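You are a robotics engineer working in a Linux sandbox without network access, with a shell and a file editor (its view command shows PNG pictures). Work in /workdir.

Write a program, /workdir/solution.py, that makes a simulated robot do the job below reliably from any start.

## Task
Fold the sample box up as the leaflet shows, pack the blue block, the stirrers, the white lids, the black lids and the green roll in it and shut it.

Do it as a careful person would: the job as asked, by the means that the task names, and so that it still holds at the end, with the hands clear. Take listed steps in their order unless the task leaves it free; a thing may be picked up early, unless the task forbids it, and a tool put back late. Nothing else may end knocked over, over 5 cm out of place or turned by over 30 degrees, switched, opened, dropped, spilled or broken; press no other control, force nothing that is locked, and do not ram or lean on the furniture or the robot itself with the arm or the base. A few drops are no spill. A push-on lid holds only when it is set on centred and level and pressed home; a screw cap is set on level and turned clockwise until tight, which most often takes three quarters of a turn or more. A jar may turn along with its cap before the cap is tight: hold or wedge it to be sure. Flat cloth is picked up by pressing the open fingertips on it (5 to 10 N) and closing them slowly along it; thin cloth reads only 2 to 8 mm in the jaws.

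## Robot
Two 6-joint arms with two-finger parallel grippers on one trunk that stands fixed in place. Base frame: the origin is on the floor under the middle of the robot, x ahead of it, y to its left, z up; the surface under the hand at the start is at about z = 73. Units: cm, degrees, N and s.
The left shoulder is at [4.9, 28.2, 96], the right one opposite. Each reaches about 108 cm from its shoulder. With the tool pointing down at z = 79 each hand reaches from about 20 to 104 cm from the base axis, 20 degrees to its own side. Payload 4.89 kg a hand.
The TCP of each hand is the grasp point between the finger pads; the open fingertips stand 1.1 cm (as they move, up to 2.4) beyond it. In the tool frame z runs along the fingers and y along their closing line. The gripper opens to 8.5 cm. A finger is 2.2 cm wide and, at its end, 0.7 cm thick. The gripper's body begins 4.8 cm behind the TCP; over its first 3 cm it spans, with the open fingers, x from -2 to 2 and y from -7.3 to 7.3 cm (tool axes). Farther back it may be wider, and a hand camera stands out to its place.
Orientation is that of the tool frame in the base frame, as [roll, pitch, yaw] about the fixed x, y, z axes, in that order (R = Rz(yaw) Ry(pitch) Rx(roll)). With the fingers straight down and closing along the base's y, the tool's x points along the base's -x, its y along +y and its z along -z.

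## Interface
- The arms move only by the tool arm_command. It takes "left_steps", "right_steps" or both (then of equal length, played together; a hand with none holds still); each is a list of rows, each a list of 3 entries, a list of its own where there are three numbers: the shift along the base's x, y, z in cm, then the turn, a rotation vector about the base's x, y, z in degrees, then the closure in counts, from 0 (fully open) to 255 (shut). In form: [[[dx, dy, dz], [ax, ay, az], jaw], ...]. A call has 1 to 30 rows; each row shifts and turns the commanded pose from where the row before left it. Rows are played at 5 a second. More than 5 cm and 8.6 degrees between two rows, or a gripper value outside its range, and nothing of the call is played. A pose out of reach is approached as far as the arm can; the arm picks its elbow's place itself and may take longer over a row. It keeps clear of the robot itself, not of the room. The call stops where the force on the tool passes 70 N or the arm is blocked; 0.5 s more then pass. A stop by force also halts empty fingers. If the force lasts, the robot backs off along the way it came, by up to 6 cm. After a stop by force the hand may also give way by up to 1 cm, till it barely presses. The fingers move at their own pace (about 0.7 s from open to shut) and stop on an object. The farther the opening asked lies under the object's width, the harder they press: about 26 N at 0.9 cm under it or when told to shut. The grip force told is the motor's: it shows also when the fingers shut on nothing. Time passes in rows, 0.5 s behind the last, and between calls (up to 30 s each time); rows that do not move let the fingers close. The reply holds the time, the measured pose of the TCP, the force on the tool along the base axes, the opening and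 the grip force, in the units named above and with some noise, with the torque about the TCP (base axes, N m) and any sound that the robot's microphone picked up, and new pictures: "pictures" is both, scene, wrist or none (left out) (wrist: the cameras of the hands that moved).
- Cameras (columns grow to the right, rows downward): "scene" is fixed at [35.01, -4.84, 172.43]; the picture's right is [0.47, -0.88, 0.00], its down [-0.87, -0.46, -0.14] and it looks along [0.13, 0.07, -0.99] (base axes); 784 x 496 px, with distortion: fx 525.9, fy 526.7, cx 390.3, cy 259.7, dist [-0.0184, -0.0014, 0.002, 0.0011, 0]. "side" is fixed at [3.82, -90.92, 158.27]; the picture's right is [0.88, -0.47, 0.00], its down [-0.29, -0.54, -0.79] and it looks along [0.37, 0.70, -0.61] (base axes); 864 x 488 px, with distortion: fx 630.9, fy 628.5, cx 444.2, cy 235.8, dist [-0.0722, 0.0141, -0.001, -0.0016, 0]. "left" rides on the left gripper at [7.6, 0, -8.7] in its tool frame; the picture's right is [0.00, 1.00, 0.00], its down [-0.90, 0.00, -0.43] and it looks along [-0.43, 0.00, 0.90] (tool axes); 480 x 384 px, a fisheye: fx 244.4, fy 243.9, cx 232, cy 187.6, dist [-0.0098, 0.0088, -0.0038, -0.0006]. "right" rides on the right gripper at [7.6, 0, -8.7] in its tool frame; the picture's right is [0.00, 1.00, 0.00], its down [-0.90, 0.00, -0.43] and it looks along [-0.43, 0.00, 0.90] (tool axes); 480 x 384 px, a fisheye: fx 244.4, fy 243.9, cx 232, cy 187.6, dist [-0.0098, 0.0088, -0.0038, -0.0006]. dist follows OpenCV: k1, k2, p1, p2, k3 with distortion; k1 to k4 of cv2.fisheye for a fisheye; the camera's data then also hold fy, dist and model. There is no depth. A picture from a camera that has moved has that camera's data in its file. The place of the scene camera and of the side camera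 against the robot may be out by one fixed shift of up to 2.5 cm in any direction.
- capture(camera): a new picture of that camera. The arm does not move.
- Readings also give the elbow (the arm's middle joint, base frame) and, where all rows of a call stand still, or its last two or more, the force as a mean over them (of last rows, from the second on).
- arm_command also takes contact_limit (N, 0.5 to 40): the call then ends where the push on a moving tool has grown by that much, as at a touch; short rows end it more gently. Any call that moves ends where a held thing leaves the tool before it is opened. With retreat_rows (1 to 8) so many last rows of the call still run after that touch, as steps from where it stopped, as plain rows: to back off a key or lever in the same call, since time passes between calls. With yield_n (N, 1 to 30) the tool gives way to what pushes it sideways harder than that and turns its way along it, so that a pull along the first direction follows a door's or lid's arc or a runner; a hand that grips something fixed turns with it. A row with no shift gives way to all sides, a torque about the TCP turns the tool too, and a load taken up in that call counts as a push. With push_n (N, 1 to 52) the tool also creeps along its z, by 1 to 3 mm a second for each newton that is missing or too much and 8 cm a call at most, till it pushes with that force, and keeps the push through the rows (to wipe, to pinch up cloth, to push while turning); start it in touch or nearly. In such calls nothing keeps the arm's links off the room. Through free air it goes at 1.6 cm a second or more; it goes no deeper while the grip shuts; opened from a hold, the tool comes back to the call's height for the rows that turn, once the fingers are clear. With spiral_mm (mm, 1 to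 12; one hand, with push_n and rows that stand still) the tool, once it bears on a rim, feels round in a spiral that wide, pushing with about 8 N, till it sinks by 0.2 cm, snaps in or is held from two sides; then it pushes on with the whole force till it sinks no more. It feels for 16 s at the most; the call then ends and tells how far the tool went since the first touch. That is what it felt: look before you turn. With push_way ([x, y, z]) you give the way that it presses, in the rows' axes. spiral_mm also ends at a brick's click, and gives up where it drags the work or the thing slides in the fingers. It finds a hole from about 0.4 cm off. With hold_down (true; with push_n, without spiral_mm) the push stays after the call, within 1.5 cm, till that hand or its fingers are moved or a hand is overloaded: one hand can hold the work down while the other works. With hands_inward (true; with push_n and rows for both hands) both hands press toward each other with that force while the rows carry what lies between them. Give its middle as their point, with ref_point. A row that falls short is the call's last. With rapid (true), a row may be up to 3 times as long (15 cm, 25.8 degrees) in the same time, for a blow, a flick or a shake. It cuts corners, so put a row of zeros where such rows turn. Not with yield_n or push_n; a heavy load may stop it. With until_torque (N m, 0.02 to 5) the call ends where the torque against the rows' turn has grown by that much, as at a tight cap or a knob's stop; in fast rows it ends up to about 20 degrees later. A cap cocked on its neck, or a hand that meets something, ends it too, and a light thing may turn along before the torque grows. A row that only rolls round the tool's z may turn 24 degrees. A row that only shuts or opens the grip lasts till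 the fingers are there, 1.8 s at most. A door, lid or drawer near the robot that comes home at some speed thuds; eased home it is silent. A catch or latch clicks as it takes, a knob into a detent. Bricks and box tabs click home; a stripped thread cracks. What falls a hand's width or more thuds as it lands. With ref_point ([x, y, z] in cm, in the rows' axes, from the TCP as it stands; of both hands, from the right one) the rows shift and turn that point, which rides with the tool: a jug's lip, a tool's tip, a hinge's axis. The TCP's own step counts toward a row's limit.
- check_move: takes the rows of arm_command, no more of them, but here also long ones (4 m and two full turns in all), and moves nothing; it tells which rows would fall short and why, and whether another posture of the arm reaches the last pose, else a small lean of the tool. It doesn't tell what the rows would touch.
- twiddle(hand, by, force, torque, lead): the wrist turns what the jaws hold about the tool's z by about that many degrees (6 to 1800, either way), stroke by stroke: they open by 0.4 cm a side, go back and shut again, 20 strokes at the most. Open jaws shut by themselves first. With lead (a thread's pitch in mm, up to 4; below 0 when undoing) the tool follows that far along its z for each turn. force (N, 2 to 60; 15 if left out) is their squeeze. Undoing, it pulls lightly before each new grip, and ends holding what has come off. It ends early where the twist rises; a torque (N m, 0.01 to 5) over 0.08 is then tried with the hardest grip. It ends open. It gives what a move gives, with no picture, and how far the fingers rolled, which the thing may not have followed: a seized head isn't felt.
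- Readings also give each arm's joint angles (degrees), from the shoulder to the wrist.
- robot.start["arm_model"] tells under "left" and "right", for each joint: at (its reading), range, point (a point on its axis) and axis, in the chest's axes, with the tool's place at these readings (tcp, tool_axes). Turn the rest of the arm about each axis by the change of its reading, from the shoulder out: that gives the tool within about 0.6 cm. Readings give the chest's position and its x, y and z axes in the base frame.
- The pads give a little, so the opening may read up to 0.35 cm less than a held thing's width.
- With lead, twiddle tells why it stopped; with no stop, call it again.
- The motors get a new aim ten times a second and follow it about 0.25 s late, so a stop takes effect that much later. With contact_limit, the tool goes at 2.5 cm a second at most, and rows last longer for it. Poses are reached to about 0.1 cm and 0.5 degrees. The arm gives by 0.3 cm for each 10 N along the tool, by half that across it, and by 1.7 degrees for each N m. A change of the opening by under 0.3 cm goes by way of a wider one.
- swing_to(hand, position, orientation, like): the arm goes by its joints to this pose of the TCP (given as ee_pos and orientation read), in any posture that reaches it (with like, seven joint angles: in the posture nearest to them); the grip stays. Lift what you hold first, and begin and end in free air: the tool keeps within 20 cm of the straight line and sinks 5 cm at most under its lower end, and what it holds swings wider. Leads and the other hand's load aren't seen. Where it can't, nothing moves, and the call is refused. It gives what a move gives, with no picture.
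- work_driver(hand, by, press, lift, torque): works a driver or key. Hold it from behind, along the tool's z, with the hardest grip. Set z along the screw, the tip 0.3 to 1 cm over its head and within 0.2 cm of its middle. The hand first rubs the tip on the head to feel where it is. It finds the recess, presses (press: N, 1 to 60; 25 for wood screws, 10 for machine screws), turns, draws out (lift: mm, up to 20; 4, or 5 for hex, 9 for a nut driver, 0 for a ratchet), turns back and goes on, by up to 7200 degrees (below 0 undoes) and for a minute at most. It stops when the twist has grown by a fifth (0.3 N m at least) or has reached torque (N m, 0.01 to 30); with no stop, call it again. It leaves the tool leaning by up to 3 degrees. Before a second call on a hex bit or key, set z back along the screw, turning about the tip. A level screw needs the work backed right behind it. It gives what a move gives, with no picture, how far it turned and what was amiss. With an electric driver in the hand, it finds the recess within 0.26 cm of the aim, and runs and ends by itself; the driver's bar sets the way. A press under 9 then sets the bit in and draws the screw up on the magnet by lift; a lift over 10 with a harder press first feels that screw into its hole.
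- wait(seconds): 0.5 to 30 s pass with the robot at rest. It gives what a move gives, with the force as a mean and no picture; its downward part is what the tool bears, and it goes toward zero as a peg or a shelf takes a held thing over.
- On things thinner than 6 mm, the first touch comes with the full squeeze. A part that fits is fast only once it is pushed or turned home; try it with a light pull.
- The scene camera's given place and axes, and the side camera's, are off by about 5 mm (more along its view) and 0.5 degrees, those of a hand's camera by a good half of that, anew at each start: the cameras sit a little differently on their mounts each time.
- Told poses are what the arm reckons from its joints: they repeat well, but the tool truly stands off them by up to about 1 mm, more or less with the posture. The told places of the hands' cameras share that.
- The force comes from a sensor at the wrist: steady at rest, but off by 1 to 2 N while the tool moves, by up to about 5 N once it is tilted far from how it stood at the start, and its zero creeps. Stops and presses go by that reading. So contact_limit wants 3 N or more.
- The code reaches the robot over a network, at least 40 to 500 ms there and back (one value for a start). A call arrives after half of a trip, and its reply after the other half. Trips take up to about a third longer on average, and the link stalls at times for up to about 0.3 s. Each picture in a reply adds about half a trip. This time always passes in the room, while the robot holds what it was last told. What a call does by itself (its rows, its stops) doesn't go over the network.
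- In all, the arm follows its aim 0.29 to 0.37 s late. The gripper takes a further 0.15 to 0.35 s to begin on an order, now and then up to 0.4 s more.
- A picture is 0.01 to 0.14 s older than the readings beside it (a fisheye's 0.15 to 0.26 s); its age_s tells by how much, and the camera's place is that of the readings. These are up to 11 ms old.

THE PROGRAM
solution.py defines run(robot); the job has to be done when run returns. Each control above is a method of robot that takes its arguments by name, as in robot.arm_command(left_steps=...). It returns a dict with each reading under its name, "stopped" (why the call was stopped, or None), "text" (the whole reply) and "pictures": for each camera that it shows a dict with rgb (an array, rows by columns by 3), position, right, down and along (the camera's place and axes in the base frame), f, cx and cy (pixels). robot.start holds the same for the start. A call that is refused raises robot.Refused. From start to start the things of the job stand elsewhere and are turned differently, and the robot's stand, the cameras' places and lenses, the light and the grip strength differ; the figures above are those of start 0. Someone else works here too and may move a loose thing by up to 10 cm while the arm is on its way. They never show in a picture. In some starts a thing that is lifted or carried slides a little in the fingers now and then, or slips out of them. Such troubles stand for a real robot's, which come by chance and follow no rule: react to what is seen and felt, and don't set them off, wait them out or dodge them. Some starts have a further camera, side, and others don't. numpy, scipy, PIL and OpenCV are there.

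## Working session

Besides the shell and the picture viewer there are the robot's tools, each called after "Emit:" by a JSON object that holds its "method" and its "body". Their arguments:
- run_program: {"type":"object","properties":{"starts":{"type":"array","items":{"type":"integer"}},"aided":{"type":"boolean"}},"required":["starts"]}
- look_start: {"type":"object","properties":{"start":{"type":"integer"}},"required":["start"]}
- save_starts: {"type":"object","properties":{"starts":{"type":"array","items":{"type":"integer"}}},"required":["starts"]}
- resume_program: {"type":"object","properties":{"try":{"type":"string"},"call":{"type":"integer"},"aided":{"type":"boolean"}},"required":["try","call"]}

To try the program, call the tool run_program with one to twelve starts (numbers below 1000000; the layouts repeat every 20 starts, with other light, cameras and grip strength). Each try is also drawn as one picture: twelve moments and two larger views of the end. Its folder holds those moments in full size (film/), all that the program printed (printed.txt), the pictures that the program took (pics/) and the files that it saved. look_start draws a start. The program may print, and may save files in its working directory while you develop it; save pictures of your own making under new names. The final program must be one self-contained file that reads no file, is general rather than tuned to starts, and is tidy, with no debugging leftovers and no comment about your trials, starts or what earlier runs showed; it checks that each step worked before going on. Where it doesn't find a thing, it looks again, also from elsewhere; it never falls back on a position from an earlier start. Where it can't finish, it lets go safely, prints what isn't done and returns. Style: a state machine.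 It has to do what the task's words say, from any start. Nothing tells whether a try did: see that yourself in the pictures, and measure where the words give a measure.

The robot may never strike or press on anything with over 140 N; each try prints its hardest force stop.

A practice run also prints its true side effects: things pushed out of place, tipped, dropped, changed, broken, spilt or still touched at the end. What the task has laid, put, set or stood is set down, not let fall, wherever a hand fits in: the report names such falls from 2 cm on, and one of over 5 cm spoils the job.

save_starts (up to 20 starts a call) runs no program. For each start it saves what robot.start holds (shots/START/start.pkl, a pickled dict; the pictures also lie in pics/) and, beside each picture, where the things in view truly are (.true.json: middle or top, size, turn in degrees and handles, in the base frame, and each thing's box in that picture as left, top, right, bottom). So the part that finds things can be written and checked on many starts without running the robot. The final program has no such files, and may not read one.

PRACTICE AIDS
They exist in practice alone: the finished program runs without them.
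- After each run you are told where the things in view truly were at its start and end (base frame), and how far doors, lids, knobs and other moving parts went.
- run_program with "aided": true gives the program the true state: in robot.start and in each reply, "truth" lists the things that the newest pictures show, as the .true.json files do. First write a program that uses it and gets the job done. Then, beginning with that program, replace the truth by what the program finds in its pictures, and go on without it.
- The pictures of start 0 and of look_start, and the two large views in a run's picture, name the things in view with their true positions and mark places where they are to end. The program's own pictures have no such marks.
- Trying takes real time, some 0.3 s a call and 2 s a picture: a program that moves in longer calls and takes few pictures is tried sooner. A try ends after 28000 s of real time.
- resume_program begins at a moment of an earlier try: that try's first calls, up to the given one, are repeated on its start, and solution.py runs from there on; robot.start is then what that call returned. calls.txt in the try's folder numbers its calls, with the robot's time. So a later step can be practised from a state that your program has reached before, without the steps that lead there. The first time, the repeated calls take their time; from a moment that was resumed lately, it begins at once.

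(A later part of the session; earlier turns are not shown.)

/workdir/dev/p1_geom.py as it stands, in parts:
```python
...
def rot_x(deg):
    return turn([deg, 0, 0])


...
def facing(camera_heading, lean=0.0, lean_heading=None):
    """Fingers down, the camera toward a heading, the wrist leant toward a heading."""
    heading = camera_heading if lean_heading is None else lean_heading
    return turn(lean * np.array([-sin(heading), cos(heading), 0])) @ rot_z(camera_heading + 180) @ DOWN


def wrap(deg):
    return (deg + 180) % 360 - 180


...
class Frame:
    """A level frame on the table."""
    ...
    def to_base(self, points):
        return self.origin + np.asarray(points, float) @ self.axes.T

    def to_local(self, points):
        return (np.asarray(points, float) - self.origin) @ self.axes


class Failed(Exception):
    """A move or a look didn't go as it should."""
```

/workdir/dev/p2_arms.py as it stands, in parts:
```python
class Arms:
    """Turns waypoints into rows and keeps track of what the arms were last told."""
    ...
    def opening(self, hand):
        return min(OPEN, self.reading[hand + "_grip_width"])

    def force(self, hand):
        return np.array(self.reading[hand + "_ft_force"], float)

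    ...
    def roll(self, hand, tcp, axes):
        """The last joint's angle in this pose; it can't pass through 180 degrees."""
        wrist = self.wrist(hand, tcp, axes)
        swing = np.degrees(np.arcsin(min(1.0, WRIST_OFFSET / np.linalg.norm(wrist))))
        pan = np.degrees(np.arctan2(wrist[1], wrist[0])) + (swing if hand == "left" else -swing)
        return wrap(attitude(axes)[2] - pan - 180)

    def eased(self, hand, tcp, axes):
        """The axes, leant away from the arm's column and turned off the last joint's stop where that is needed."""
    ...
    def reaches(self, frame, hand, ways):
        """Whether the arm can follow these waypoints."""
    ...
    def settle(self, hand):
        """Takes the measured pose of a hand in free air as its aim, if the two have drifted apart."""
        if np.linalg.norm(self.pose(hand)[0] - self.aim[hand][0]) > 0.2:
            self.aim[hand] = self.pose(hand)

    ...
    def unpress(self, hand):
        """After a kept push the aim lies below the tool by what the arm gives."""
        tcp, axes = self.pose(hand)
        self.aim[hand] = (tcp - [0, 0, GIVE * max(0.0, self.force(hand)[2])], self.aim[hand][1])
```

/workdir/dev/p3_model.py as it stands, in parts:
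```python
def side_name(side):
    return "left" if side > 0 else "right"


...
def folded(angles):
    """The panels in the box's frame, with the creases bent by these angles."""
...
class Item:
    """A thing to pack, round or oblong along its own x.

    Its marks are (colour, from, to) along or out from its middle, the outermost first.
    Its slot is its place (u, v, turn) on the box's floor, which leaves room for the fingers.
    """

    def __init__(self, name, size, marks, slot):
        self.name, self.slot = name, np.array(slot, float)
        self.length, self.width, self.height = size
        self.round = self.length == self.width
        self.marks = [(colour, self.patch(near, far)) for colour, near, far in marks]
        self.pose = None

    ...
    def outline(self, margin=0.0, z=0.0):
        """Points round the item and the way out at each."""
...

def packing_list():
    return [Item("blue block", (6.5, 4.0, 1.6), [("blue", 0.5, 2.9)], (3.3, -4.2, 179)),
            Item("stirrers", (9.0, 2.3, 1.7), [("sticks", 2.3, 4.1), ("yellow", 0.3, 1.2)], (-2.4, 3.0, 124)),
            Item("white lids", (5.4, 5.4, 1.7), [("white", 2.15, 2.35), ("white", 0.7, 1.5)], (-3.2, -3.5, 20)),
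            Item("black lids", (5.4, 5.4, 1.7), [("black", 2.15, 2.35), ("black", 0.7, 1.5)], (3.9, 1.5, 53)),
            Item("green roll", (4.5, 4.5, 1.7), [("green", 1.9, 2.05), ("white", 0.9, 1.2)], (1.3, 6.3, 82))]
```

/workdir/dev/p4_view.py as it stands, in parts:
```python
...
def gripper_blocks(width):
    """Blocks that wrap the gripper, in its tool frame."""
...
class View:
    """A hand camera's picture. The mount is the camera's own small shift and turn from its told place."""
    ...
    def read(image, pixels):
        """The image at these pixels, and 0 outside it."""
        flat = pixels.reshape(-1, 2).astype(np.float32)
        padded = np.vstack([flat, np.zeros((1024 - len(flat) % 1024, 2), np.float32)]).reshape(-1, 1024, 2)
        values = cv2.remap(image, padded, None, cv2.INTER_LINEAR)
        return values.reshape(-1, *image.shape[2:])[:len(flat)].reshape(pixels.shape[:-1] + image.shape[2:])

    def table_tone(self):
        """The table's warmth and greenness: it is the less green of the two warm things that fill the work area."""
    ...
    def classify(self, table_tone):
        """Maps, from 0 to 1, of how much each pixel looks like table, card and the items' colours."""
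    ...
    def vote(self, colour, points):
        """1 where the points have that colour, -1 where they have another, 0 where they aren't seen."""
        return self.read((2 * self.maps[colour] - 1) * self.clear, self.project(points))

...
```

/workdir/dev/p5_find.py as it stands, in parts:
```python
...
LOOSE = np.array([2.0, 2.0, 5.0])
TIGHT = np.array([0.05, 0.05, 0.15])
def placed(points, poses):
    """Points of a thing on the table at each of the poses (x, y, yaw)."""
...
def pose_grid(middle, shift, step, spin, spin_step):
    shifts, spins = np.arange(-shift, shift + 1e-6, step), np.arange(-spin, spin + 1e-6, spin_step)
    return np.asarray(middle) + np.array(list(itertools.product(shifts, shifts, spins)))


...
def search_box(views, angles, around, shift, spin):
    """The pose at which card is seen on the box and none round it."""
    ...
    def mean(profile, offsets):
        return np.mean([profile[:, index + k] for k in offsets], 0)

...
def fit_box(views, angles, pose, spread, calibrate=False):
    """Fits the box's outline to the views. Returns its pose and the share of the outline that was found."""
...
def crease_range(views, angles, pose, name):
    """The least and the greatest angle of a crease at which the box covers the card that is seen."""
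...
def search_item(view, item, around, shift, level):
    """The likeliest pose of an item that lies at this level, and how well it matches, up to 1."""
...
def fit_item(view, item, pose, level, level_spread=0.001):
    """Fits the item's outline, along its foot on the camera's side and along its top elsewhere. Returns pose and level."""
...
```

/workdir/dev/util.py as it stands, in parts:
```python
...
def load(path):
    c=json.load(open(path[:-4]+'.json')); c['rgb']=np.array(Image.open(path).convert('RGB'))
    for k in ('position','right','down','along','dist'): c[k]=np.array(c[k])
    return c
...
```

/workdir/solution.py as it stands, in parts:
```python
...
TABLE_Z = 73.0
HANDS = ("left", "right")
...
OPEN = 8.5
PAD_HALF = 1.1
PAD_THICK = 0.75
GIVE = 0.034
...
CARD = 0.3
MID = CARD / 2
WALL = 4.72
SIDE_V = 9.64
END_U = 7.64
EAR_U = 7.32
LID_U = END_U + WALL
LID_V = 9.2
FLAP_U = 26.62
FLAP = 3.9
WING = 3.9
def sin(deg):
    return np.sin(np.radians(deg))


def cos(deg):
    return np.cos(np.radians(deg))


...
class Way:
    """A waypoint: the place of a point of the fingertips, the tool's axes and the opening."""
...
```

```bash
cd /workdir/dev && python3 - <<'E'
s=open('p3_model.py').read()
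s=s.replace('''    Its marks are (colour, from, to) along or out from its middle, the outermost first.
''','''    Its marks are (colour, from, to) along or out from its middle, the outermost first; it is known by a match of `sure`.
''')
s=s.replace('''    def __init__(self, name, size, marks, slot):
        self.name, self.slot = name, np.array(slot, float)''','''    def __init__(self, name, size, marks, sure, slot):
        self.name, self.sure, self.slot = name, sure, np.array(slot, float)''')
a=s.index('def packing_list')
s=s[:a]+'''def packing_list():
    return [Item("blue block", (6.5, 4.0, 1.6), [("blue", 0.5, 2.9)], 0.8, (3.3, -4.2, 179)),
            Item("stirrers", (9.0, 2.3, 1.7), [("sticks", 2.3, 4.1), ("yellow", 0.3, 1.2)], 0.6, (-2.4, 3.0, 124)),
            Item("white lids", (5.4, 5.4, 1.7), [("white", 2.15, 2.35), ("white", 0.7, 1.5)], 0.85, (-3.2, -3.5, 20)),
            Item("black lids", (5.4, 5.4, 1.7), [("black", 2.15, 2.35), ("black", 0.7, 1.5)], 0.85, (3.9, 1.5, 53)),
            Item("green roll", (4.5, 4.5, 1.7), [("green", 1.9, 2.05), ("white", 0.9, 1.2)], 0.8, (1.3, 6.3, 82))]
'''
open('p3_model.py','w').write(s)
E
cat > p6_rig.py <<'E'


WORK_AREA = (50.0, 0.0, 0.0)


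class Scene:
    """What the hand cameras have shown: the box's pose and creases, and the items' poses."""

    def __init__(self, robot, arms):
        self.robot, self.arms = robot, arms
        self.mounts = {hand: np.zeros(6) for hand in HANDS}
        self.table_tones = {}
        self.views, self.wide_views = [], []
        self.pose, self.level, self.angles = None, TABLE_Z, {}
        self.items = packing_list()

    @property
    def box(self):
        return Frame(*self.pose[:2], self.level, self.pose[2])

    def take(self, hands=HANDS):
        grippers = [(*self.arms.pose(hand), self.arms.opening(hand)) for hand in HANDS]
        self.views = []
        for hand in hands:
            view = View(hand, self.robot.capture(camera=hand)["pictures"][hand], self.mounts[hand], grippers)
            if hand not in self.table_tones:
                self.table_tones[hand] = view.table_tone()
            self.views.append(view.classify(self.table_tones[hand]))

    def find_box(self, shapes, around, shift, spin):
        """Searches for the box in each of its possible shapes; returns whether it was found."""
        fits = [fit_box(self.views, angles, search_box(self.views, angles, around, shift, spin), LOOSE) for angles in shapes]
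        pose, share = max(fits, key=lambda fit: fit[1])
        if share >= 0.5:
            self.pose = pose
        return share >= 0.5

    def follow_box(self, shapes=None):
        """Updates the box's pose from the newest views; returns how far it has moved."""
        before, shapes = self.pose, shapes or [self.angles]
        pose, share = max((fit_box(self.views, angles, before, TIGHT) for angles in shapes), key=lambda fit: fit[1])
        if share >= 0.5:
            self.pose = pose
        elif not self.find_box(shapes, before, 12, 40):
            raise Failed("the box is out of sight")
        return np.linalg.norm((self.pose - before) * [1, 1, 0.2])

    def read_creases(self, likely):
        """Sets each crease to the angle nearest to its likely one that the views allow."""
        self.angles = {**self.angles, **likely}
        for name, angle in likely.items():
            self.angles[name] = np.clip(angle, *crease_range(self.views, self.angles, self.pose, name))

    def level_at(self, place):
        u, v, _ = self.box.to_local([*place[:2], 0])
        return CARD if abs(u) < END_U and abs(v) < SIDE_V else 0.0

    def spot(self, item, around, shift):
        """Looks for an item round a place and takes over its pose; returns whether it was seen."""
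        found = [(*search_item(view, item, around, shift, self.level_at(around)), view) for view in self.views]
        pose, match, view = max(found, key=lambda one: one[1] - 0.005 * np.linalg.norm(one[2].position[:2] - one[0][:2]))
        seen = match >= item.sure - (0.15 if shift < 4 else 0.0)
        if seen:
            item.pose = fit_item(view, item, pose, self.level_at(pose))[0]
        return seen

    def follow_item(self, item, shift=12):
        if item.pose is not None and (self.spot(item, item.pose, 1.8) or self.spot(item, item.pose, shift)):
            return True
        return item.pose is None and self.spot(item, WORK_AREA, 42)

    def local_outline(self, item, margin=0.0):
        """The u and v of points round the item."""
        return self.box.to_local(placed(item.outline(margin)[0], item.pose)).T[:2]

    def bare(self, points, views):
        """Whether one of the views shows nothing but table or card at each of the points."""
        return np.max([view.vote("ground", points) for view in views], 0) > 0.2

    def obstacles(self, item):
        """Points on the box's raised panels and on the other items."""
        points = [placed(panel.rim[panel.rim[:, 2] > 0.8], self.pose) for panel in folded(self.angles).values()]
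        points += [placed(other.outline(0.0, other.height)[0], other.pose)
                   for other in self.items if other is not item and other.pose is not None]
        return np.vstack(points + [[0, 0, 0]])


class Rig:
    """Both hands, moved in the box's frame. A hand goes by its side of the box: +1 is the left, seen from the front."""

    def __init__(self, robot):
        self.arms = Arms(robot)
        self.scene = Scene(robot, self.arms)
        self.holder = None
        self.felt_table = False

    @property
    def toward_robot(self):
        """The heading along the box that points toward the robot."""
        return 180 if cos(self.scene.pose[2]) > 0 else 0

    @property
    def front_side(self):
        """The side of the hand that is nearer to the box's front; the other one works at the lid."""
        _, y, yaw = self.scene.pose
        leftward = FRONT_U * sin(yaw) - 0.4 * y * (cos(yaw) > 0)
        return 1 if leftward * cos(yaw) > 0 else -1

    def hand(self, side):
        return "left" if side * cos(self.scene.pose[2]) > 0 else "right"

    def tip(self, side):
        return self.scene.box.to_local(self.arms.tip(self.hand(side)))

    def felt(self, side):
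        return self.arms.force(self.hand(side)) @ self.scene.box.axes

    def play(self, frame, tracks, **options):
        """Moves the named hands. Only a touch that was asked for may end the move early."""
        if self.holder in tracks:
            self.arms.unpress(self.holder)
            self.holder = None
        stopped = self.arms.move(frame, tracks, **options)
        if stopped and ("contact_limit" not in options or "left the tool" in stopped):
            raise Failed(stopped)

    def move(self, tracks, **options):
        self.play(self.scene.box, {self.hand(side): ways for side, ways in tracks.items()}, **options)

    def go(self, side, *ways, **options):
        self.move({side: list(ways)}, **options)

    def press(self, side, newtons):
        self.arms.settle(self.hand(side))
        self.arms.press(self.hand(side), newtons)
        self.holder = self.hand(side)

    def above(self, hand, frame, height=HIGH, widen=0.0):
        """The waypoint straight above a hand."""
        x, y, z = frame.to_local(self.arms.tip(hand))
        width = min(OPEN, self.arms.width[hand] + widen)
        return Way([x, y, max(z, height)], frame.axes.T @ self.arms.aim[hand][1], width, 3.0)

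    def rise(self, side, height=HIGH):
        return self.above(self.hand(side), self.scene.box, height)

    def withdraw(self):
        """Loosens both grips and lifts both hands straight up."""
        table = Frame(0, 0, TABLE_Z, 0)
        for hand in HANDS:
            loose = self.above(hand, table, 0.0, widen=3.0)
            loose.rest = 4
            self.play(table, {hand: [loose, self.above(hand, table, widen=3.0)]})

    def overlook(self, x=50.0, y=19.0, look=True):
        """Takes both hands high over the work area."""
        table = Frame(0, 0, TABLE_Z, 0)
        self.play(table, {hand: [self.above(hand, table), Way([x, y * side, 34], facing(90 * side), OPEN, 4.8, rest=2)]
                          for hand, side in zip(HANDS, (1, -1))})
        if look:
            self.scene.take()
            self.scene.wide_views = self.scene.views

    def look(self, v=7.5, heading=None):
        """Takes a picture with each hand from above its side of the box."""
        self.move({side: [self.rise(side), Way([5, v * side, HIGH], facing(90 * side if heading is None else heading),
                                               OPEN, 4.8, rest=2)] for side in (1, -1)})
        self.scene.take()

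    def hold(self, side, path, axes, newtons, worker, flattens=None):
        """One open hand comes down a path and pins the box; the other goes above its work and looks again."""
        ways = [Way([u, v * side, z], axes, OPEN) for u, v, z in [(*path[0][:2], HIGH), *path]]
        worker.rest = 1
        self.move({side: ways[:2], -side: [worker]})
        self.go(side, *ways[2:], contact_limit=15)
        if self.tip(side)[2] > 1.6:
            raise Failed("something lies under the holding hand")
        self.press(side, newtons)
        if not self.felt_table:
            self.scene.level += self.tip(side)[2] - 0.38
            self.felt_table = True
        self.scene.take([self.hand(-side)])
        if self.scene.follow_box([{**self.scene.angles, flattens: 0}]) > 0.7:
            raise Failed("the box has moved")

    def hold_floor(self, side, u, v, worker, newtons=26, axes=None):
        axes = facing(90 * side, 10) if axes is None else axes
        self.hold(side, [(u, v, 5.5), (u, v, CARD + 0.4)], axes, newtons, worker)

    def hold_lid(self, side, worker):
        """Presses the lid flat with one finger and the floor with the other."""
        path = [(END_U + 8.3 * cos(a) - 4.6, 2.0, CARD + 0.3 + 8.3 * sin(a)) for a in (42, 28, 14, 0)]
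        self.hold(side, path, facing(90 * side, 10), 45, worker, flattens="back wall")
E
cat > p7_fold.py <<'E'


def bite(rig, side, corner, out, length, newtons):
    """Brings the fingertips down beside an edge and pushes on it; returns the reach at which they push so hard."""
    reach = length - newtons / 30
    rig.go(side, corner(length + 0.7, 2.5, 4.0), corner(length + 0.7, 1.0, 1.5), corner(length + 0.7, -0.05, 0.6),
           corner(reach, -0.05, 0.5, 1))
    for _ in range(4):
        missing = newtons - rig.felt(side) @ out
        reach -= missing / 30
        if missing < 4 or missing < 0.3 * newtons and reach < length - newtons / 20:
            return reach
        rig.go(side, corner(reach, -0.05, 0.5, 1))
    raise Failed("the fingers found no edge to lift")


def bend_flap(rig, side, name, hinge, heading, length, angle, axes, width):
    """Lifts a flat flap by friction on its edge, gets under it and bends it far enough over for its spring-back."""
    out = np.array([cos(heading), sin(heading), 0])

    def corner(reach, z, step=1.0, rest=0):
        return Way(np.array([*hinge, z]) + reach * out, axes, width, step, -PAD_HALF * out, rest)

    if rig.scene.angles.get(name, 0) < 8:
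        tight = bite(rig, side, corner, out, length, 16)
        lift = [corner((tight + a / 400) * cos(a), (tight + a / 400) * sin(a)) for a in range(8, 65, 8)]
    else:
        lift = [corner(length + 0.6, 6.0, 4.0)]
    radius = length - 1.2
    under = [corner(length + 0.6, 0.9 * length + 0.4, 2.0), corner(length + 0.6, 0.5, 2.0)]
    up = [corner(length * cos(a) + 0.1, max(0.5, length * sin(a) - 1.2)) for a in (25, 37, 49, 61, 75)]
    over = [corner(radius * cos(a) + MID * sin(a), radius * sin(a) + MID - MID * cos(a)) for a in np.linspace(90, angle, 7)]
    over[-1].rest = 5
    back = [corner(-0.7 * radius, 0.7 * radius + 0.3, 1.5), corner(0, radius + 0.3, 1.5), corner(length * 0.6, 8, 3.0)]
    rig.go(side, *lift, *under, *up, *over, *back)


def fold_side(rig, side):
    axes = facing(90 * side)
    rig.hold_floor(-side, 0.0, 2.5, Way([0, 16.2 * side, HIGH], axes, OPEN))
    bend_flap(rig, side, side_name(side) + " side", (0, side * SIDE_V), 90 * side, WALL, 168, axes, OPEN)


def fold_wing(rig, side):
    axes = facing(90 * side)
    rig.hold_lid(-side, Way([20.8, 15 * side, HIGH], axes, OPEN))
    rig.go(side, Way([20.8, 15 * side, 9], axes, 0))
    bend_flap(rig, side, side_name(side) + " wing", (20.8, side * LID_V), 90 * side, WING, 176, axes, 0)


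def fold_lid_flap(rig):
    side, axes = -rig.front_side, facing(rig.toward_robot)
    rig.hold_lid(-side, Way([29, 4.5 * side, HIGH + 2], axes, OPEN))
    rig.go(side, Way([32.3, 4.5 * side, 9], axes, 0))
    bend_flap(rig, side, "flap", (FLAP_U + 0.05, 4.5 * side), 0, FLAP + 0.05, 145, axes, 0)


def fold_ear(rig, side, end):
    """Sweeps an ear round with the inner finger, then pinches it to its side wall."""
    axes, width, z = facing(rig.toward_robot), 5.0, 2.5

    def inner(along, inward, z, step=1.4):
        point = [end * (EAR_U + along), side * (SIDE_V - inward), z]
        return Way(point, axes, width, step, [0, -side * (width + PAD_THICK) / 2, 0])

    rig.hold_floor(-side, -0.5 * end + 0.5, 2.2, inner(1.8, -4.2, HIGH, 4.0))
    sweep = [inner(3.9 * cos(a), 3.9 * sin(a), z) for a in range(-60, 121, 20)]
    pinch = [end * (EAR_U - 3.0), side * (SIDE_V - 0.8), z]
    rig.go(side, inner(1.8, -4.2, 6, 4.0), inner(1.8, -4.2, z, 2.0), *sweep, Way(pinch, axes, width, 1.0),
           Way(pinch, axes, 2.2, rest=5))
    rig.go(side, Way(pinch, axes, width, rest=4), *sweep[:-4:-1], inner(0.7, 3.9, 8, 2.5))


def lift_wall(rig, end):
    """Lifts the front or the back wall by friction on its side edge, so that it stays off the table."""
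    side = -end * rig.front_side
    holder_u, width, newtons, angle, dodge = (-1.0, 1.5, 26, 72, 0.0) if end < 0 else (3.0, 0.6, 23, 54, 0.6)
    out = np.array([0, side, 0.0])

    def edge(reach, z, step=1.0, rest=0, a=0):
        axes = facing(90 * side, dodge * max(a - 30, 0), 180)
        pad = -PAD_HALF * out + (width + PAD_THICK) / 2 * axes[:, 1] * np.sign(axes[0, 1])
        return Way([end * (END_U + 4.3 * cos(a)), side * reach, z + 4.3 * sin(a)], axes, width, step, pad, rest)

    rig.hold_floor(-side, holder_u, 1.8, Way([end * 12, 12 * side, HIGH], facing(90 * side), OPEN), newtons=50)
    rig.go(side, edge(SIDE_V + 0.7, 9, 4.0))
    tight = bite(rig, side, edge, out, SIDE_V, newtons)
    arc = [edge(tight, 0, 0.7, 3 * (a == angle), a) for a in range(9, angle + 1, 9)]
    rig.go(side, *arc, edge(SIDE_V + 1.0, 0, 1.0, a=angle), edge(SIDE_V + 6.0, 0.5, 3.0, a=angle))


def roll_front(rig):
    """Pushes the front wall up, rolls its inner wall over the ears and presses the tabs home."""
    side, camera = rig.front_side, np.sign(rig.toward_robot - 90)

    def behind(inward, z, width, turned=0, step=1.5, rest=0):
        reach = PAD_HALF * sin(turned) + (width / 2 + PAD_THICK) * cos(turned)
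        return Way([inward - END_U - reach, 2 * side, z], facing((90 + camera * turned) * side), width, step, rest=rest)

    def astride(inward, z, width, step=0.8, rest=0):
        return Way([inward - END_U, 2 * side, z], facing(90 * side), width, step, rest=rest)

    rig.hold_floor(-side, 3.5, 1.5, Way([-15, 2 * side, HIGH], facing((90 + camera * 80) * side), OPEN), 30, facing(0, 18))
    rig.arms.heard = ""
    up = [behind(-10.2 * cos(a) - 0.1, 10.2 * sin(a) - 2.2 + a / 100, 0, min(80, 140 - 1.8 * a)) for a in range(22, 78, 11)]
    over = [behind(0.1 + 4.3 * sin(a), 4.9 + 4.0 * cos(a) + a / 200, OPEN, step=1.2) for a in range(0, 91, 15)]
    down = [behind(4.3, 3.6, OPEN, step=0.7), behind(4.35, 3.2, 6.5, step=0.6), behind(4.35, 2.8, 4.0, step=0.6, rest=1),
            behind(4.35, 0.6, 4.0, step=0.8, rest=1)]
    rig.go(side, behind(-10.6, 10, 0, 80, 4.0), behind(-10.4, 1.4, 0, 80, 2.5), *up, behind(-2.0, 8.8, OPEN), *over, *down)
    rig.go(side, astride(1.2, 0.7, 3.0, 0.3), astride(0.8, 0.8, 2.2, 0.3), astride(0.35, 1.2, 0.0, 0.2, rest=3))
    rig.go(side, astride(0.35, 0.7, 0.0, 0.3, rest=1))
    rig.go(side, astride(0.35, 0.9, 3.7, rest=3), astride(0.35, 7, 3.7, 2.5), astride(0.7, 7, 0, rest=3))
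    for z in (4.5, 4.3, 4.1):
        rig.go(side, astride(0.7, 5.6, 0), astride(0.7, z, 0, 0.3, rest=2))
        if "click" in rig.arms.heard:
            break


def pusher(side, v, u, z, step=1.8, rest=0):
    """The shut fingers behind the lid, by the edge that faces the box's front."""
    return Way([u, v * side, z], facing(90 * side, 15), 0, step, [-PAD_THICK, 0, 0], rest)


def raise_back(rig):
    """Pushes the back wall, with the lid on it, up against the ears and lets it come back."""
    side, reach = -rig.front_side, FLAP_U + FLAP + 0.2 - END_U

    def behind(a):
        return pusher(side, 5, END_U + reach * cos(a) + MID, max(2.0, reach * sin(a) - 2.2))

    rig.hold_floor(-side, 0.0, 4.0, Way([24, 7 * side, HIGH + 2], facing(90 * side, 15), OPEN), axes=facing(-90 * side, 15))
    rig.go(side, pusher(side, 5, 31.3, HIGH, 4.0), pusher(side, 5, 31.3, 2.3, 3.0), *map(behind, range(12, 93, 8)),
           *map(behind, range(80, 31, -12)), pusher(side, 5, 29, 20, 3.0))


def shut_lid(rig):
    """One hand pins the front wall and guides the flap in behind it; the other swings the lid over."""
    side, angles = -rig.front_side, rig.scene.angles
    wall, bent = angles["back wall"], angles.get("lid", 0)
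    guide = rot_x(15 * side) @ facing(180, 12)

    def post(z, step=4.0, u=-6.5):
        return Way([u, -6 * side, z], guide, 0, step, [PAD_HALF, 0, 0])

    def behind(a, clear=0.0, z=None, step=1.6):
        length = FLAP_U - LID_U + 0.2
        height = WALL * sin(a) + length * sin(a + bent) - 1.8 if z is None else z
        return pusher(side, 3, END_U + WALL * cos(a) + length * cos(a + bent) + MID + clear, max(2.0, height), step)

    def on_lid(a, step=1.6, rest=0):
        return pusher(side, 3, END_U - 12 * cos(a) + MID * sin(a), WALL + MID + 12 * sin(a) + MID * cos(a), step, rest)

    rig.move({-side: [post(HIGH), post(7.5)], side: [rig.rise(side, 22), behind(wall - 4, 1.5, 22, 4.0)]})
    rig.go(-side, post(5.5), contact_limit=15)
    rig.press(-side, 20)
    if abs(rig.tip(-side)[2] - 4.9) > 0.7:
        raise Failed("the guiding hand missed the front wall")
    rig.go(side, behind(wall - 4, 1.5, step=3.0), *map(behind, np.linspace(wall, 90 - bent, 8)),
           *map(on_lid, range(85, 39, -9)))
    rig.go(side, on_lid(32), on_lid(24), on_lid(16), on_lid(8), contact_limit=25)
    if rig.tip(side)[2] > 7.3:
        raise Failed("the lid met something")
    rig.go(-side, post(6.0, 1.0, -7.2), post(9, 2.0, -12))
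    rig.go(side, on_lid(0, 0.5), on_lid(-2, 0.3, rest=4), contact_limit=25)
    rig.go(side, on_lid(6, 0.5))


def room_lacking(rig, end):
    """How far the box has to slide away from one of its ends before the fingers can work there."""
    scene, edge = rig.scene, FRONT_U if end < 0 else FLAP_U + FLAP
    if end * cos(scene.pose[2]) < 0:
        return 21.0 - scene.box.to_base([edge, 0, 0])[0]
    for gap in np.arange(0.8, 4.0, 0.2):
        line = scene.box.to_base([[edge + end * gap, v, 0] for v in np.linspace(-7, 7, 15)])
        if scene.bare(line, scene.views).mean() < 0.8:
            return 4.2 - gap
    return 0.0


def slide_box(rig, shift):
    """Drags the box along its own u under one hand."""
    side = -rig.front_side
    axes = facing(90 * side, 10)
    rig.hold_floor(side, 0.5, 0.0, Way([5, -16 * side, HIGH], facing(-90 * side), OPEN), newtons=32)
    u, v, z = rig.tip(side)
    rig.go(side, Way([u + shift + 0.25 * np.sign(shift), v, z - 32 * GIVE], axes, OPEN, 0.6, rest=2))
    rig.scene.pose = np.array([*rig.scene.box.to_base([shift, 0, 0])[:2], rig.scene.pose[2]])
E
cat > p8_pack.py <<'E'


GRIP_Z = 0.55  # the fingertips above the foot of a held item
CARRY_LOW = 2.6
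CARRY_HIGH = 5.6
Grip = namedtuple("Grip", "heading lean gap")


def clearance(points, tcp, axes, width):
    """The least distance of the points from the gripper and its camera; below 0 within them."""
    local, least = (points - tcp) @ axes, np.inf
    for block in gripper_blocks(width) + [np.array([[2, -2.6, -12], [10, 2.6, -6.5]])]:
        beyond = np.maximum(block.min(0) - local, local - block.max(0))
        least = min(least, (np.linalg.norm(np.maximum(beyond, 0), axis=1) + np.minimum(beyond.max(1), 0)).min())
    return least


class Carrier:
    """Takes one item up across its width and sets it down elsewhere."""

    def __init__(self, rig, item):
        self.rig, self.scene, self.arms, self.item = rig, rig.scene, rig.arms, item
        across = self.scene.box.to_local([*item.pose[:2], 0])[1]
        self.side = 1 if across > 0 else -1
        self.hand = rig.hand(self.side)
        self.grip = None
        self.offset = np.zeros(3)  # the item's pose in the hand
        self.sag = 0.0
        self.squeeze = item.width - 1.0

    def frame(self, pose):
        return Frame(*pose[:2], self.scene.level, pose[2])

    def way(self, foot, width, step=4.0, rest=0):
        """The waypoint, in the hand's own level frame, at which the item's foot is at this height."""
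        return Way([0, 0, foot + GRIP_Z + self.sag], facing(0, self.grip.lean), width, step, rest=rest)

    def go(self, pose, *ways, **options):
        self.rig.play(self.frame(pose), {self.hand: list(ways)}, **options)

    def strain(self, pose, way):
        """How awkward a pose is for the arm."""
        frame = self.frame(pose)
        tcp, axes = frame.to_base(way.tcp), frame.axes @ way.axes
        return abs(self.arms.roll(self.hand, tcp, axes)) / 300 + 10 * abs(self.arms.eased(self.hand, tcp, axes) - axes).max()

    def choose_grip(self):
        """Of the grips that the arm can reach, the one with most room round the fingers."""
        item, scene = self.item, self.scene
        obstacles, level = scene.obstacles(item), scene.level_at(item.pose)
        headings = range(0, 360, 15) if item.round else (item.pose[2], item.pose[2] + 180)
        costs = {}
        for self.grip in itertools.starmap(Grip, itertools.product(headings, (0, 9, -9), (2.4, 0.9))):
            pose, width = (*item.pose[:2], self.grip.heading), item.width + self.grip.gap
            frame, way = self.frame(pose), self.way(level, width)
            room = clearance(obstacles, frame.to_base(way.tcp), frame.axes @ way.axes, width)
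            landing = frame.to_base([[x, sign * (width / 2 + 0.6), 1.0] for x in (-1, 0, 1) for sign in (1, -1)])
            costs[self.grip] = (self.strain(pose, way) + abs(self.grip.lean) / 30 - 0.3 * self.grip.gap - 2 * min(room, 0.8)
                                - 0.5 * scene.bare(landing, scene.views).mean())
        for self.grip in sorted(costs, key=costs.get)[:12]:
            if self.arms.reaches(self.frame((*item.pose[:2], self.grip.heading)), self.hand,
                                 [self.way(HIGH, OPEN), self.way(level, OPEN)]):
                return np.array([*item.pose[:2], self.grip.heading])
        raise Failed(f"the {item.name} is out of reach")

    def approach(self):
        """Brings the hand over the item and looks at it until it stays where it was seen."""
        rig, item = self.rig, self.item
        rig.go(-self.side, rig.rise(-self.side), Way([0, -26 * self.side, HIGH + 3], facing(-90 * self.side), OPEN, 4.8))
        for _ in range(3):
            pose = self.choose_grip()
            self.go(pose, rig.above(self.hand, self.frame(pose)), self.way(HIGH, OPEN, 4.8), self.way(7.5, OPEN, rest=2))
            self.scene.take([self.hand])
            if not self.scene.follow_item(item):
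                item.pose = None
                raise Failed(f"the {item.name} is out of sight")
            if np.linalg.norm(item.pose[:2] - pose[:2]) < 2.0:
                return
        raise Failed(f"the {item.name} doesn't stay in its place")

    def take_up(self):
        item, level = self.item, self.scene.level_at(self.item.pose)
        pose = self.choose_grip()
        width = item.width + self.grip.gap
        self.go(pose, self.way(7.5, width), self.way(5.0 if level else 2.5, width, 2.5))
        self.go(pose, self.way(level, width), contact_limit=8)
        if self.foot() > level + 0.5:
            raise Failed(f"the fingers met something beside the {item.name}")
        self.go(pose, self.way(level, self.squeeze, rest=4))
        self.check_hold()
        self.offset = np.array([0, 0, 0 if item.round else wrap(2 * (item.pose[2] - pose[2])) / 2])
        return pose

    def foot(self):
        return self.arms.tip(self.hand)[2] - self.scene.level - GRIP_Z - self.sag

    def holds(self):
        return abs(self.arms.opening(self.hand) - self.item.width + 0.05) < 0.6

    def check_hold(self):
        if not self.holds():
            raise Failed(f"the {self.item.name} is not in the hand")

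    def look_in_hand(self, pose):
        """Measures how the item sits between the fingers."""
        self.scene.take([self.hand])
        view, foot = self.scene.views[0], self.foot()
        found, match = search_item(view, self.item, pose, 1.8, foot)
        if match > 0.5:
            found, level = fit_item(view, self.item, found, foot, 0.1)
            turned = 0 if self.item.round else wrap(2 * (found[2] - pose[2])) / 2
            self.offset = np.array([self.frame(pose).to_local([*found[:2], 0])[0], 0, turned])
            self.sag += max(0.0, foot - level - 0.15)

    def hand_pose(self, target):
        """The easier of the two poses of the hand that put the item at the target."""
        poses = []
        for heading in (target[2] - self.offset[2], target[2] - self.offset[2] + 180):
            poses.append(np.array([*(target[:2] - self.offset[0] * np.array([cos(heading), sin(heading)])), heading]))
        return min(poses, key=lambda pose: self.strain(pose, self.way(0, OPEN)))

    def set_down(self, pose, height):
        """Lowers the item until it bears on what is under it, and lets go."""
        level = self.scene.level_at(pose)
        self.go(pose, self.way(height, self.squeeze, 3.0), carrying=True)
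        self.go(pose, self.way(level - 0.2, self.squeeze), carrying=True, contact_limit=12)
        self.check_hold()
        foot = self.foot()
        if foot > level + 1.0:
            raise Failed(f"the {self.item.name} met something on its way down")
        width = self.item.width + 0.7
        self.go(pose, self.way(max(foot, level - self.sag), width, rest=4), self.way(2.5, width, 1.2), self.way(8, width, 3.0))
        self.item.pose = np.array([*self.frame(pose).to_base([self.offset[0], 0, 0])[:2], pose[2] + self.offset[2]])

    def put_into_slot(self):
        """Carries the item low along the box, measures its seat in the hand, lifts it over the wall and sets it in."""
        origin, box = self.take_up(), self.scene.box
        u, v, _ = box.to_local([*origin[:2], 0])
        height = CARRY_LOW if abs(v) > 14 else CARRY_HIGH
        gate = box.to_base([np.clip(u, -5, 1), 17.5 * self.side, 0])[:2]
        self.go(origin, self.way(height, self.squeeze, 1.5), carrying=True)
        self.go((*gate, origin[2]), self.way(height, self.squeeze, 3.0), carrying=True)
        pose = np.array([*gate, self.hand_pose(self.slot())[2]])
        self.go(pose, self.way(height, self.squeeze, rest=2), carrying=True)
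        self.check_hold()
        self.look_in_hand(pose)
        self.go(pose, self.way(CARRY_HIGH, self.squeeze, 2.0), carrying=True)
        try:
            self.scene.follow_box()
            self.set_down(self.hand_pose(self.slot()), CARRY_HIGH)
        except Failed:
            if self.holds():
                self.arms.move(box, {self.hand: [self.rig.rise(self.side, CARRY_HIGH + 1)]})
                self.set_down(pose, CARRY_HIGH)
            raise

    def slot(self):
        return np.array([*self.scene.box.to_base([*self.item.slot[:2], 0])[:2], self.scene.pose[2] + self.item.slot[2]])

    def put_aside(self, place):
        origin = self.take_up()
        self.go(origin, self.way(CARRY_LOW, self.squeeze, 1.5), carrying=True)
        self.set_down(np.array([*place, origin[2]]), CARRY_LOW)


def is_packed(scene, item, tolerance=0.8):
    """Whether the item lies at its slot, clear of where the flap and the wings will come down."""
    if item.pose is None:
        return False
    u, v = scene.local_outline(item)
    shift = scene.box.to_local([*item.pose[:2], 0])[:2] - item.slot[:2]
    turned = 0 if item.round else wrap(2 * (item.pose[2] - scene.pose[2] - item.slot[2])) / 2
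    off = np.linalg.norm(shift) + abs(sin(turned)) * item.length / 4
    return off < tolerance and -6.3 < u.min() and u.max() < 7.6 and abs(v).max() < 9.2


def pack(rig, item):
    carrier = Carrier(rig, item)
    carrier.approach()
    if not is_packed(rig.scene, item):
        carrier.put_into_slot()


def in_zones(u, v, zones):
    """Whether an outline, along the last axis, reaches into one of the zones (least u, greatest u, half width)."""
    return np.any([(low < u) & (u < high) & (abs(v) < half) for low, high, half in zones], (0, -1))


def move_aside(rig, item, zones):
    """Sets an item on the nearest bare place of the table that lies outside the zones."""
    scene, carrier = rig.scene, Carrier(rig, item)
    carrier.approach()
    poses = pose_grid(item.pose, 18, 1.0, 0, 1)
    u, v, _ = np.moveaxis(scene.box.to_local(placed(item.outline(1.2)[0], poses)), -1, 0)
    points = placed(np.vstack([item.outline(margin)[0] for margin in (-1.0, 0.5, 2.2)]), poses)
    own = (abs(carrier.frame(item.pose).to_local(points)[..., :2]) < np.array([item.length, item.width]) / 2 + 1.5).all(-1)
    free = (own | scene.bare(points, scene.wide_views + scene.views)).mean(-1) > 0.97
    free &= ~in_zones(u, v, zones) & (poses[:, 0] > 28) & (v.mean(-1) * carrier.side > 0)
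    if not free.any():
        raise Failed(f"there is no free place for the {item.name}")
    carrier.put_aside(min(poses[free, :2], key=lambda place: np.linalg.norm(place - item.pose[:2])))
E
cat > p9_job.py <<'E'


ATTEMPTS = 4
SURVEY_PLACES = ((50, 19), (40, 12), (58, 24))
LOCKED = {"left side": 90, "right side": 90, "left front ear": 90, "right front ear": 90, "wall top": 90, "inner wall": 90}

# A fold is done when its crease rests at `least` or more. `likely` are the angles to which the card springs back,
# `along` those that follow from it and `missed` those that are likely when it went wrong.
# The hands need `zone` (least u, greatest u, half width) free of items, and room beyond the box's `end`.
Fold = namedtuple("Fold", "name action arguments crease least likely along missed zone end",
                  defaults=({}, None, (0, 0, 0), 0))
Pack = namedtuple("Pack", "name item")


def leaflet_plan(items):
    plan = []
    for side, name in ((-1, "right"), (1, "left")):
        plan.append(Fold(f"fold the {name} side up", fold_side, (side,), f"{name} side", 72, {f"{name} side": 82},
                         {f"{name} front ear": -32, f"{name} back ear": -32}, zone=(-5.6, 5.6, 17.9)))
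    for side, name in ((1, "left"), (-1, "right")):
        plan.append(Fold(f"fold the {name} front ear in", fold_ear, (side, -1), f"{name} front ear", 60,
                         {f"{name} front ear": 85}))
    plan.append(Fold("lift the front wall", lift_wall, (-1,), "front wall", 14, {"front wall": 25},
                     zone=(-15.0, 0.0, 13.3), end=-1))
    plan.append(Fold("roll the front wall over", roll_front, (), "front wall", 80, {"front wall": 90}, LOCKED,
                     {"front wall": 45, "wall top": 40, "inner wall": 30}, zone=(-21.3, 0.0, 9.9)))
    for side, name in ((-1, "right"), (1, "left")):
        plan.append(Fold(f"fold the {name} back ear in", fold_ear, (side, 1), f"{name} back ear", 60,
                         {f"{name} back ear": 85}))
    plan.append(Fold("lift the back wall", lift_wall, (1,), "back wall", 8, {"back wall": 17}, zone=(8.0, 31.0, 14.6), end=1))
    plan.append(Fold("raise the back wall", raise_back, (), "back wall", 24, {"back wall": 33}, zone=(8.0, 35.0, 9.5)))
    for side, name in ((-1, "right"), (1, "left")):
        plan.append(Fold(f"fold the {name} wing up", fold_wing, (side,), f"{name} wing", 70,
                         {"back wall": 31, f"{name} wing": 92}, zone=(19.0, 22.6, 16.6)))
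    plan.append(Fold("fold the lid's flap up", fold_lid_flap, (), "flap", 56, {"back wall": 31, "flap": 76},
                     zone=(8.0, 35.0, 9.5)))
    plan += [Pack(f"pack the {item.name}", item) for item in items]
    plan.append(Fold("shut the lid", shut_lid, (), "lid", 84, {"lid": 90}, {"back wall": 90, "flap": 90},
                     {"back wall": 36, "lid": 30}))
    return plan


class State(Enum):
    SURVEY = auto()
    CHOOSE = auto()
    FIND_ITEM = auto()
    CLEAR_WAY = auto()
    MAKE_ROOM = auto()
    FOLD = auto()
    CHECK_FOLD = auto()
    PACK = auto()
    CHECK_PACK = auto()
    RECOVER = auto()
    FINISH = auto()
    END = auto()


class Job:
    """The state machine: each state is the method of its name and returns the next state."""

    def __init__(self, robot):
        self.refused = robot.Refused
        self.rig = Rig(robot)
        self.scene = self.rig.scene
        self.todo = leaflet_plan(self.scene.items)
        self.packed = []
        self.tries = Counter()
        self.unchecked = None

    @property
    def step(self):
        return self.todo[0]

    def run(self):
        state = State.SURVEY
        while state is not State.END:
            try:
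                state = getattr(self, state.name.lower())()
            except (Failed, self.refused) as trouble:
                print(f"{state.name}: {trouble}")
                state = State.END if state is State.FINISH else State.RECOVER
        for step in self.todo:
            print(f"Not done: {step.name}")
        if not self.todo:
            print("The box is folded, packed and shut.")

    def may_try(self, what, times=ATTEMPTS):
        """Counts one more try of something in the present step."""
        self.tries[self.step.name, what] += 1
        return self.tries[self.step.name, what] <= times

    def shapes(self):
        """The creases' angles as they may be now."""
        angles = self.scene.angles
        if self.unchecked is not State.CHECK_FOLD:
            return [angles]
        return [{**angles, **self.step.likely, **self.step.along}, {**angles, **(self.step.missed or {})}]

    def zones(self):
        return [step.zone for step in self.todo if isinstance(step, Fold)]

    def in_the_way(self):
        return [item for item in self.scene.items
                if item.pose is not None and in_zones(*self.scene.local_outline(item, 0.2), self.zones())]

    def survey(self):
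        """Finds the box from high above; the first time it also shows how the cameras sit on their mounts."""
        scene, first = self.scene, self.scene.pose is None
        for place in SURVEY_PLACES:
            self.rig.overlook(*place)
            if scene.find_box(self.shapes(), WORK_AREA, 24, 180):
                break
        else:
            raise Failed("the box is out of sight")
        if first:
            self.rig.look(13, self.rig.toward_robot)
            scene.pose, _ = fit_box(scene.wide_views + scene.views, {}, scene.pose, LOOSE, calibrate=True)
            scene.views = scene.wide_views
        for item in scene.items:
            if item not in self.packed and not scene.follow_item(item):
                item.pose = None
                scene.follow_item(item)
        return self.unchecked or State.CHOOSE

    def choose(self):
        if not self.todo:
            return State.FINISH
        if isinstance(self.step, Pack):
            state = State.FIND_ITEM if self.step.item.pose is None else State.PACK
            return state if self.may_try(state) else State.FINISH
        if self.in_the_way() and self.may_try(State.CLEAR_WAY):
            return State.CLEAR_WAY
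        if self.step.end and room_lacking(self.rig, self.step.end) > 0.4 and self.may_try(State.MAKE_ROOM, 2):
            return State.MAKE_ROOM
        return State.FOLD if self.may_try(State.FOLD) else State.FINISH

    def find_item(self):
        """Looks for the item in the box, then from several places high above."""
        self.rig.look()
        if not self.scene.spot(self.step.item, self.scene.pose, 8):
            for place in SURVEY_PLACES:
                self.rig.overlook(*place)
                if self.scene.follow_item(self.step.item):
                    break
        return State.CHOOSE

    def look_round(self):
        self.rig.look()
        self.scene.follow_box(self.shapes())
        for item in self.scene.items:
            if item not in self.packed:
                self.scene.follow_item(item)

    def clear_way(self):
        move_aside(self.rig, self.in_the_way()[0], self.zones())
        self.look_round()
        return State.CHOOSE

    def make_room(self):
        slide_box(self.rig, -self.step.end * room_lacking(self.rig, self.step.end))
        self.look_round()
        return State.CHOOSE

    def fold(self):
        self.unchecked = State.CHECK_FOLD
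        self.step.action(self.rig, *self.step.arguments)
        return State.CHECK_FOLD

    def check_fold(self):
        scene, step, before = self.scene, self.step, self.scene.angles
        self.look_round()
        scene.angles, self.unchecked = self.shapes()[0], None
        scene.read_creases(step.likely)
        if scene.angles[step.crease] >= step.least:
            if step.likely[step.crease] == 90:
                scene.angles[step.crease] = 90
            self.todo.pop(0)
        else:
            print(f"CHECK_FOLD: the {step.crease} rests at {scene.angles[step.crease]:.0f} degrees")
            scene.angles = before
            scene.read_creases(step.missed or {name: before.get(name, 0) for name in step.likely})
        return State.CHOOSE

    def pack(self):
        self.unchecked = State.CHECK_PACK
        pack(self.rig, self.step.item)
        return State.CHECK_PACK

    def check_pack(self):
        """Checks the newest item and those before it; one that is out of place is packed again."""
        scene, item = self.scene, self.step.item
        self.look_round()
        self.unchecked = None
        tolerance = 0.8 if self.tries[self.step.name, State.PACK] < 3 else 3.0
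        if item.pose is not None and scene.spot(item, item.pose, 1.8) and is_packed(scene, item, tolerance):
            self.packed.append(item)
            self.todo.pop(0)
        else:
            print(f"CHECK_PACK: the {item.name} is not at its place in the box")
        return State.CHOOSE

    def recover(self):
        if not self.may_try(State.RECOVER, 2 * ATTEMPTS):
            return State.FINISH
        self.rig.withdraw()
        return State.SURVEY

    def finish(self):
        if self.todo:
            self.rig.withdraw()
        self.rig.overlook(look=False)
        return State.END


def run(robot):
    Job(robot).run()
E
cat ../runs/025_start4/calls.txt | tail -3; python3 -c "
import json;print(json.load(open('../runs/023_start20/pics/001_left.json')))"
```

```text
109 223.5 s arm_command
110 224.7 s arm_command
111 225.9 s arm_command
{'position': [49.88, 26.63, 116.81], 'right': [1.0, 0.0043, 0.0024], 'down': [0.0028, -0.9022, 0.4313], 'along': [0.0041, -0.4312, -0.9022], 'f': 244.4, 'cx': 232.0, 'cy': 187.6, 'fy': 243.9, 'dist': [-0.0098, 0.0088, -0.0038, -0.0006], 'model': 'fisheye', 'age_s': 0.223}
```

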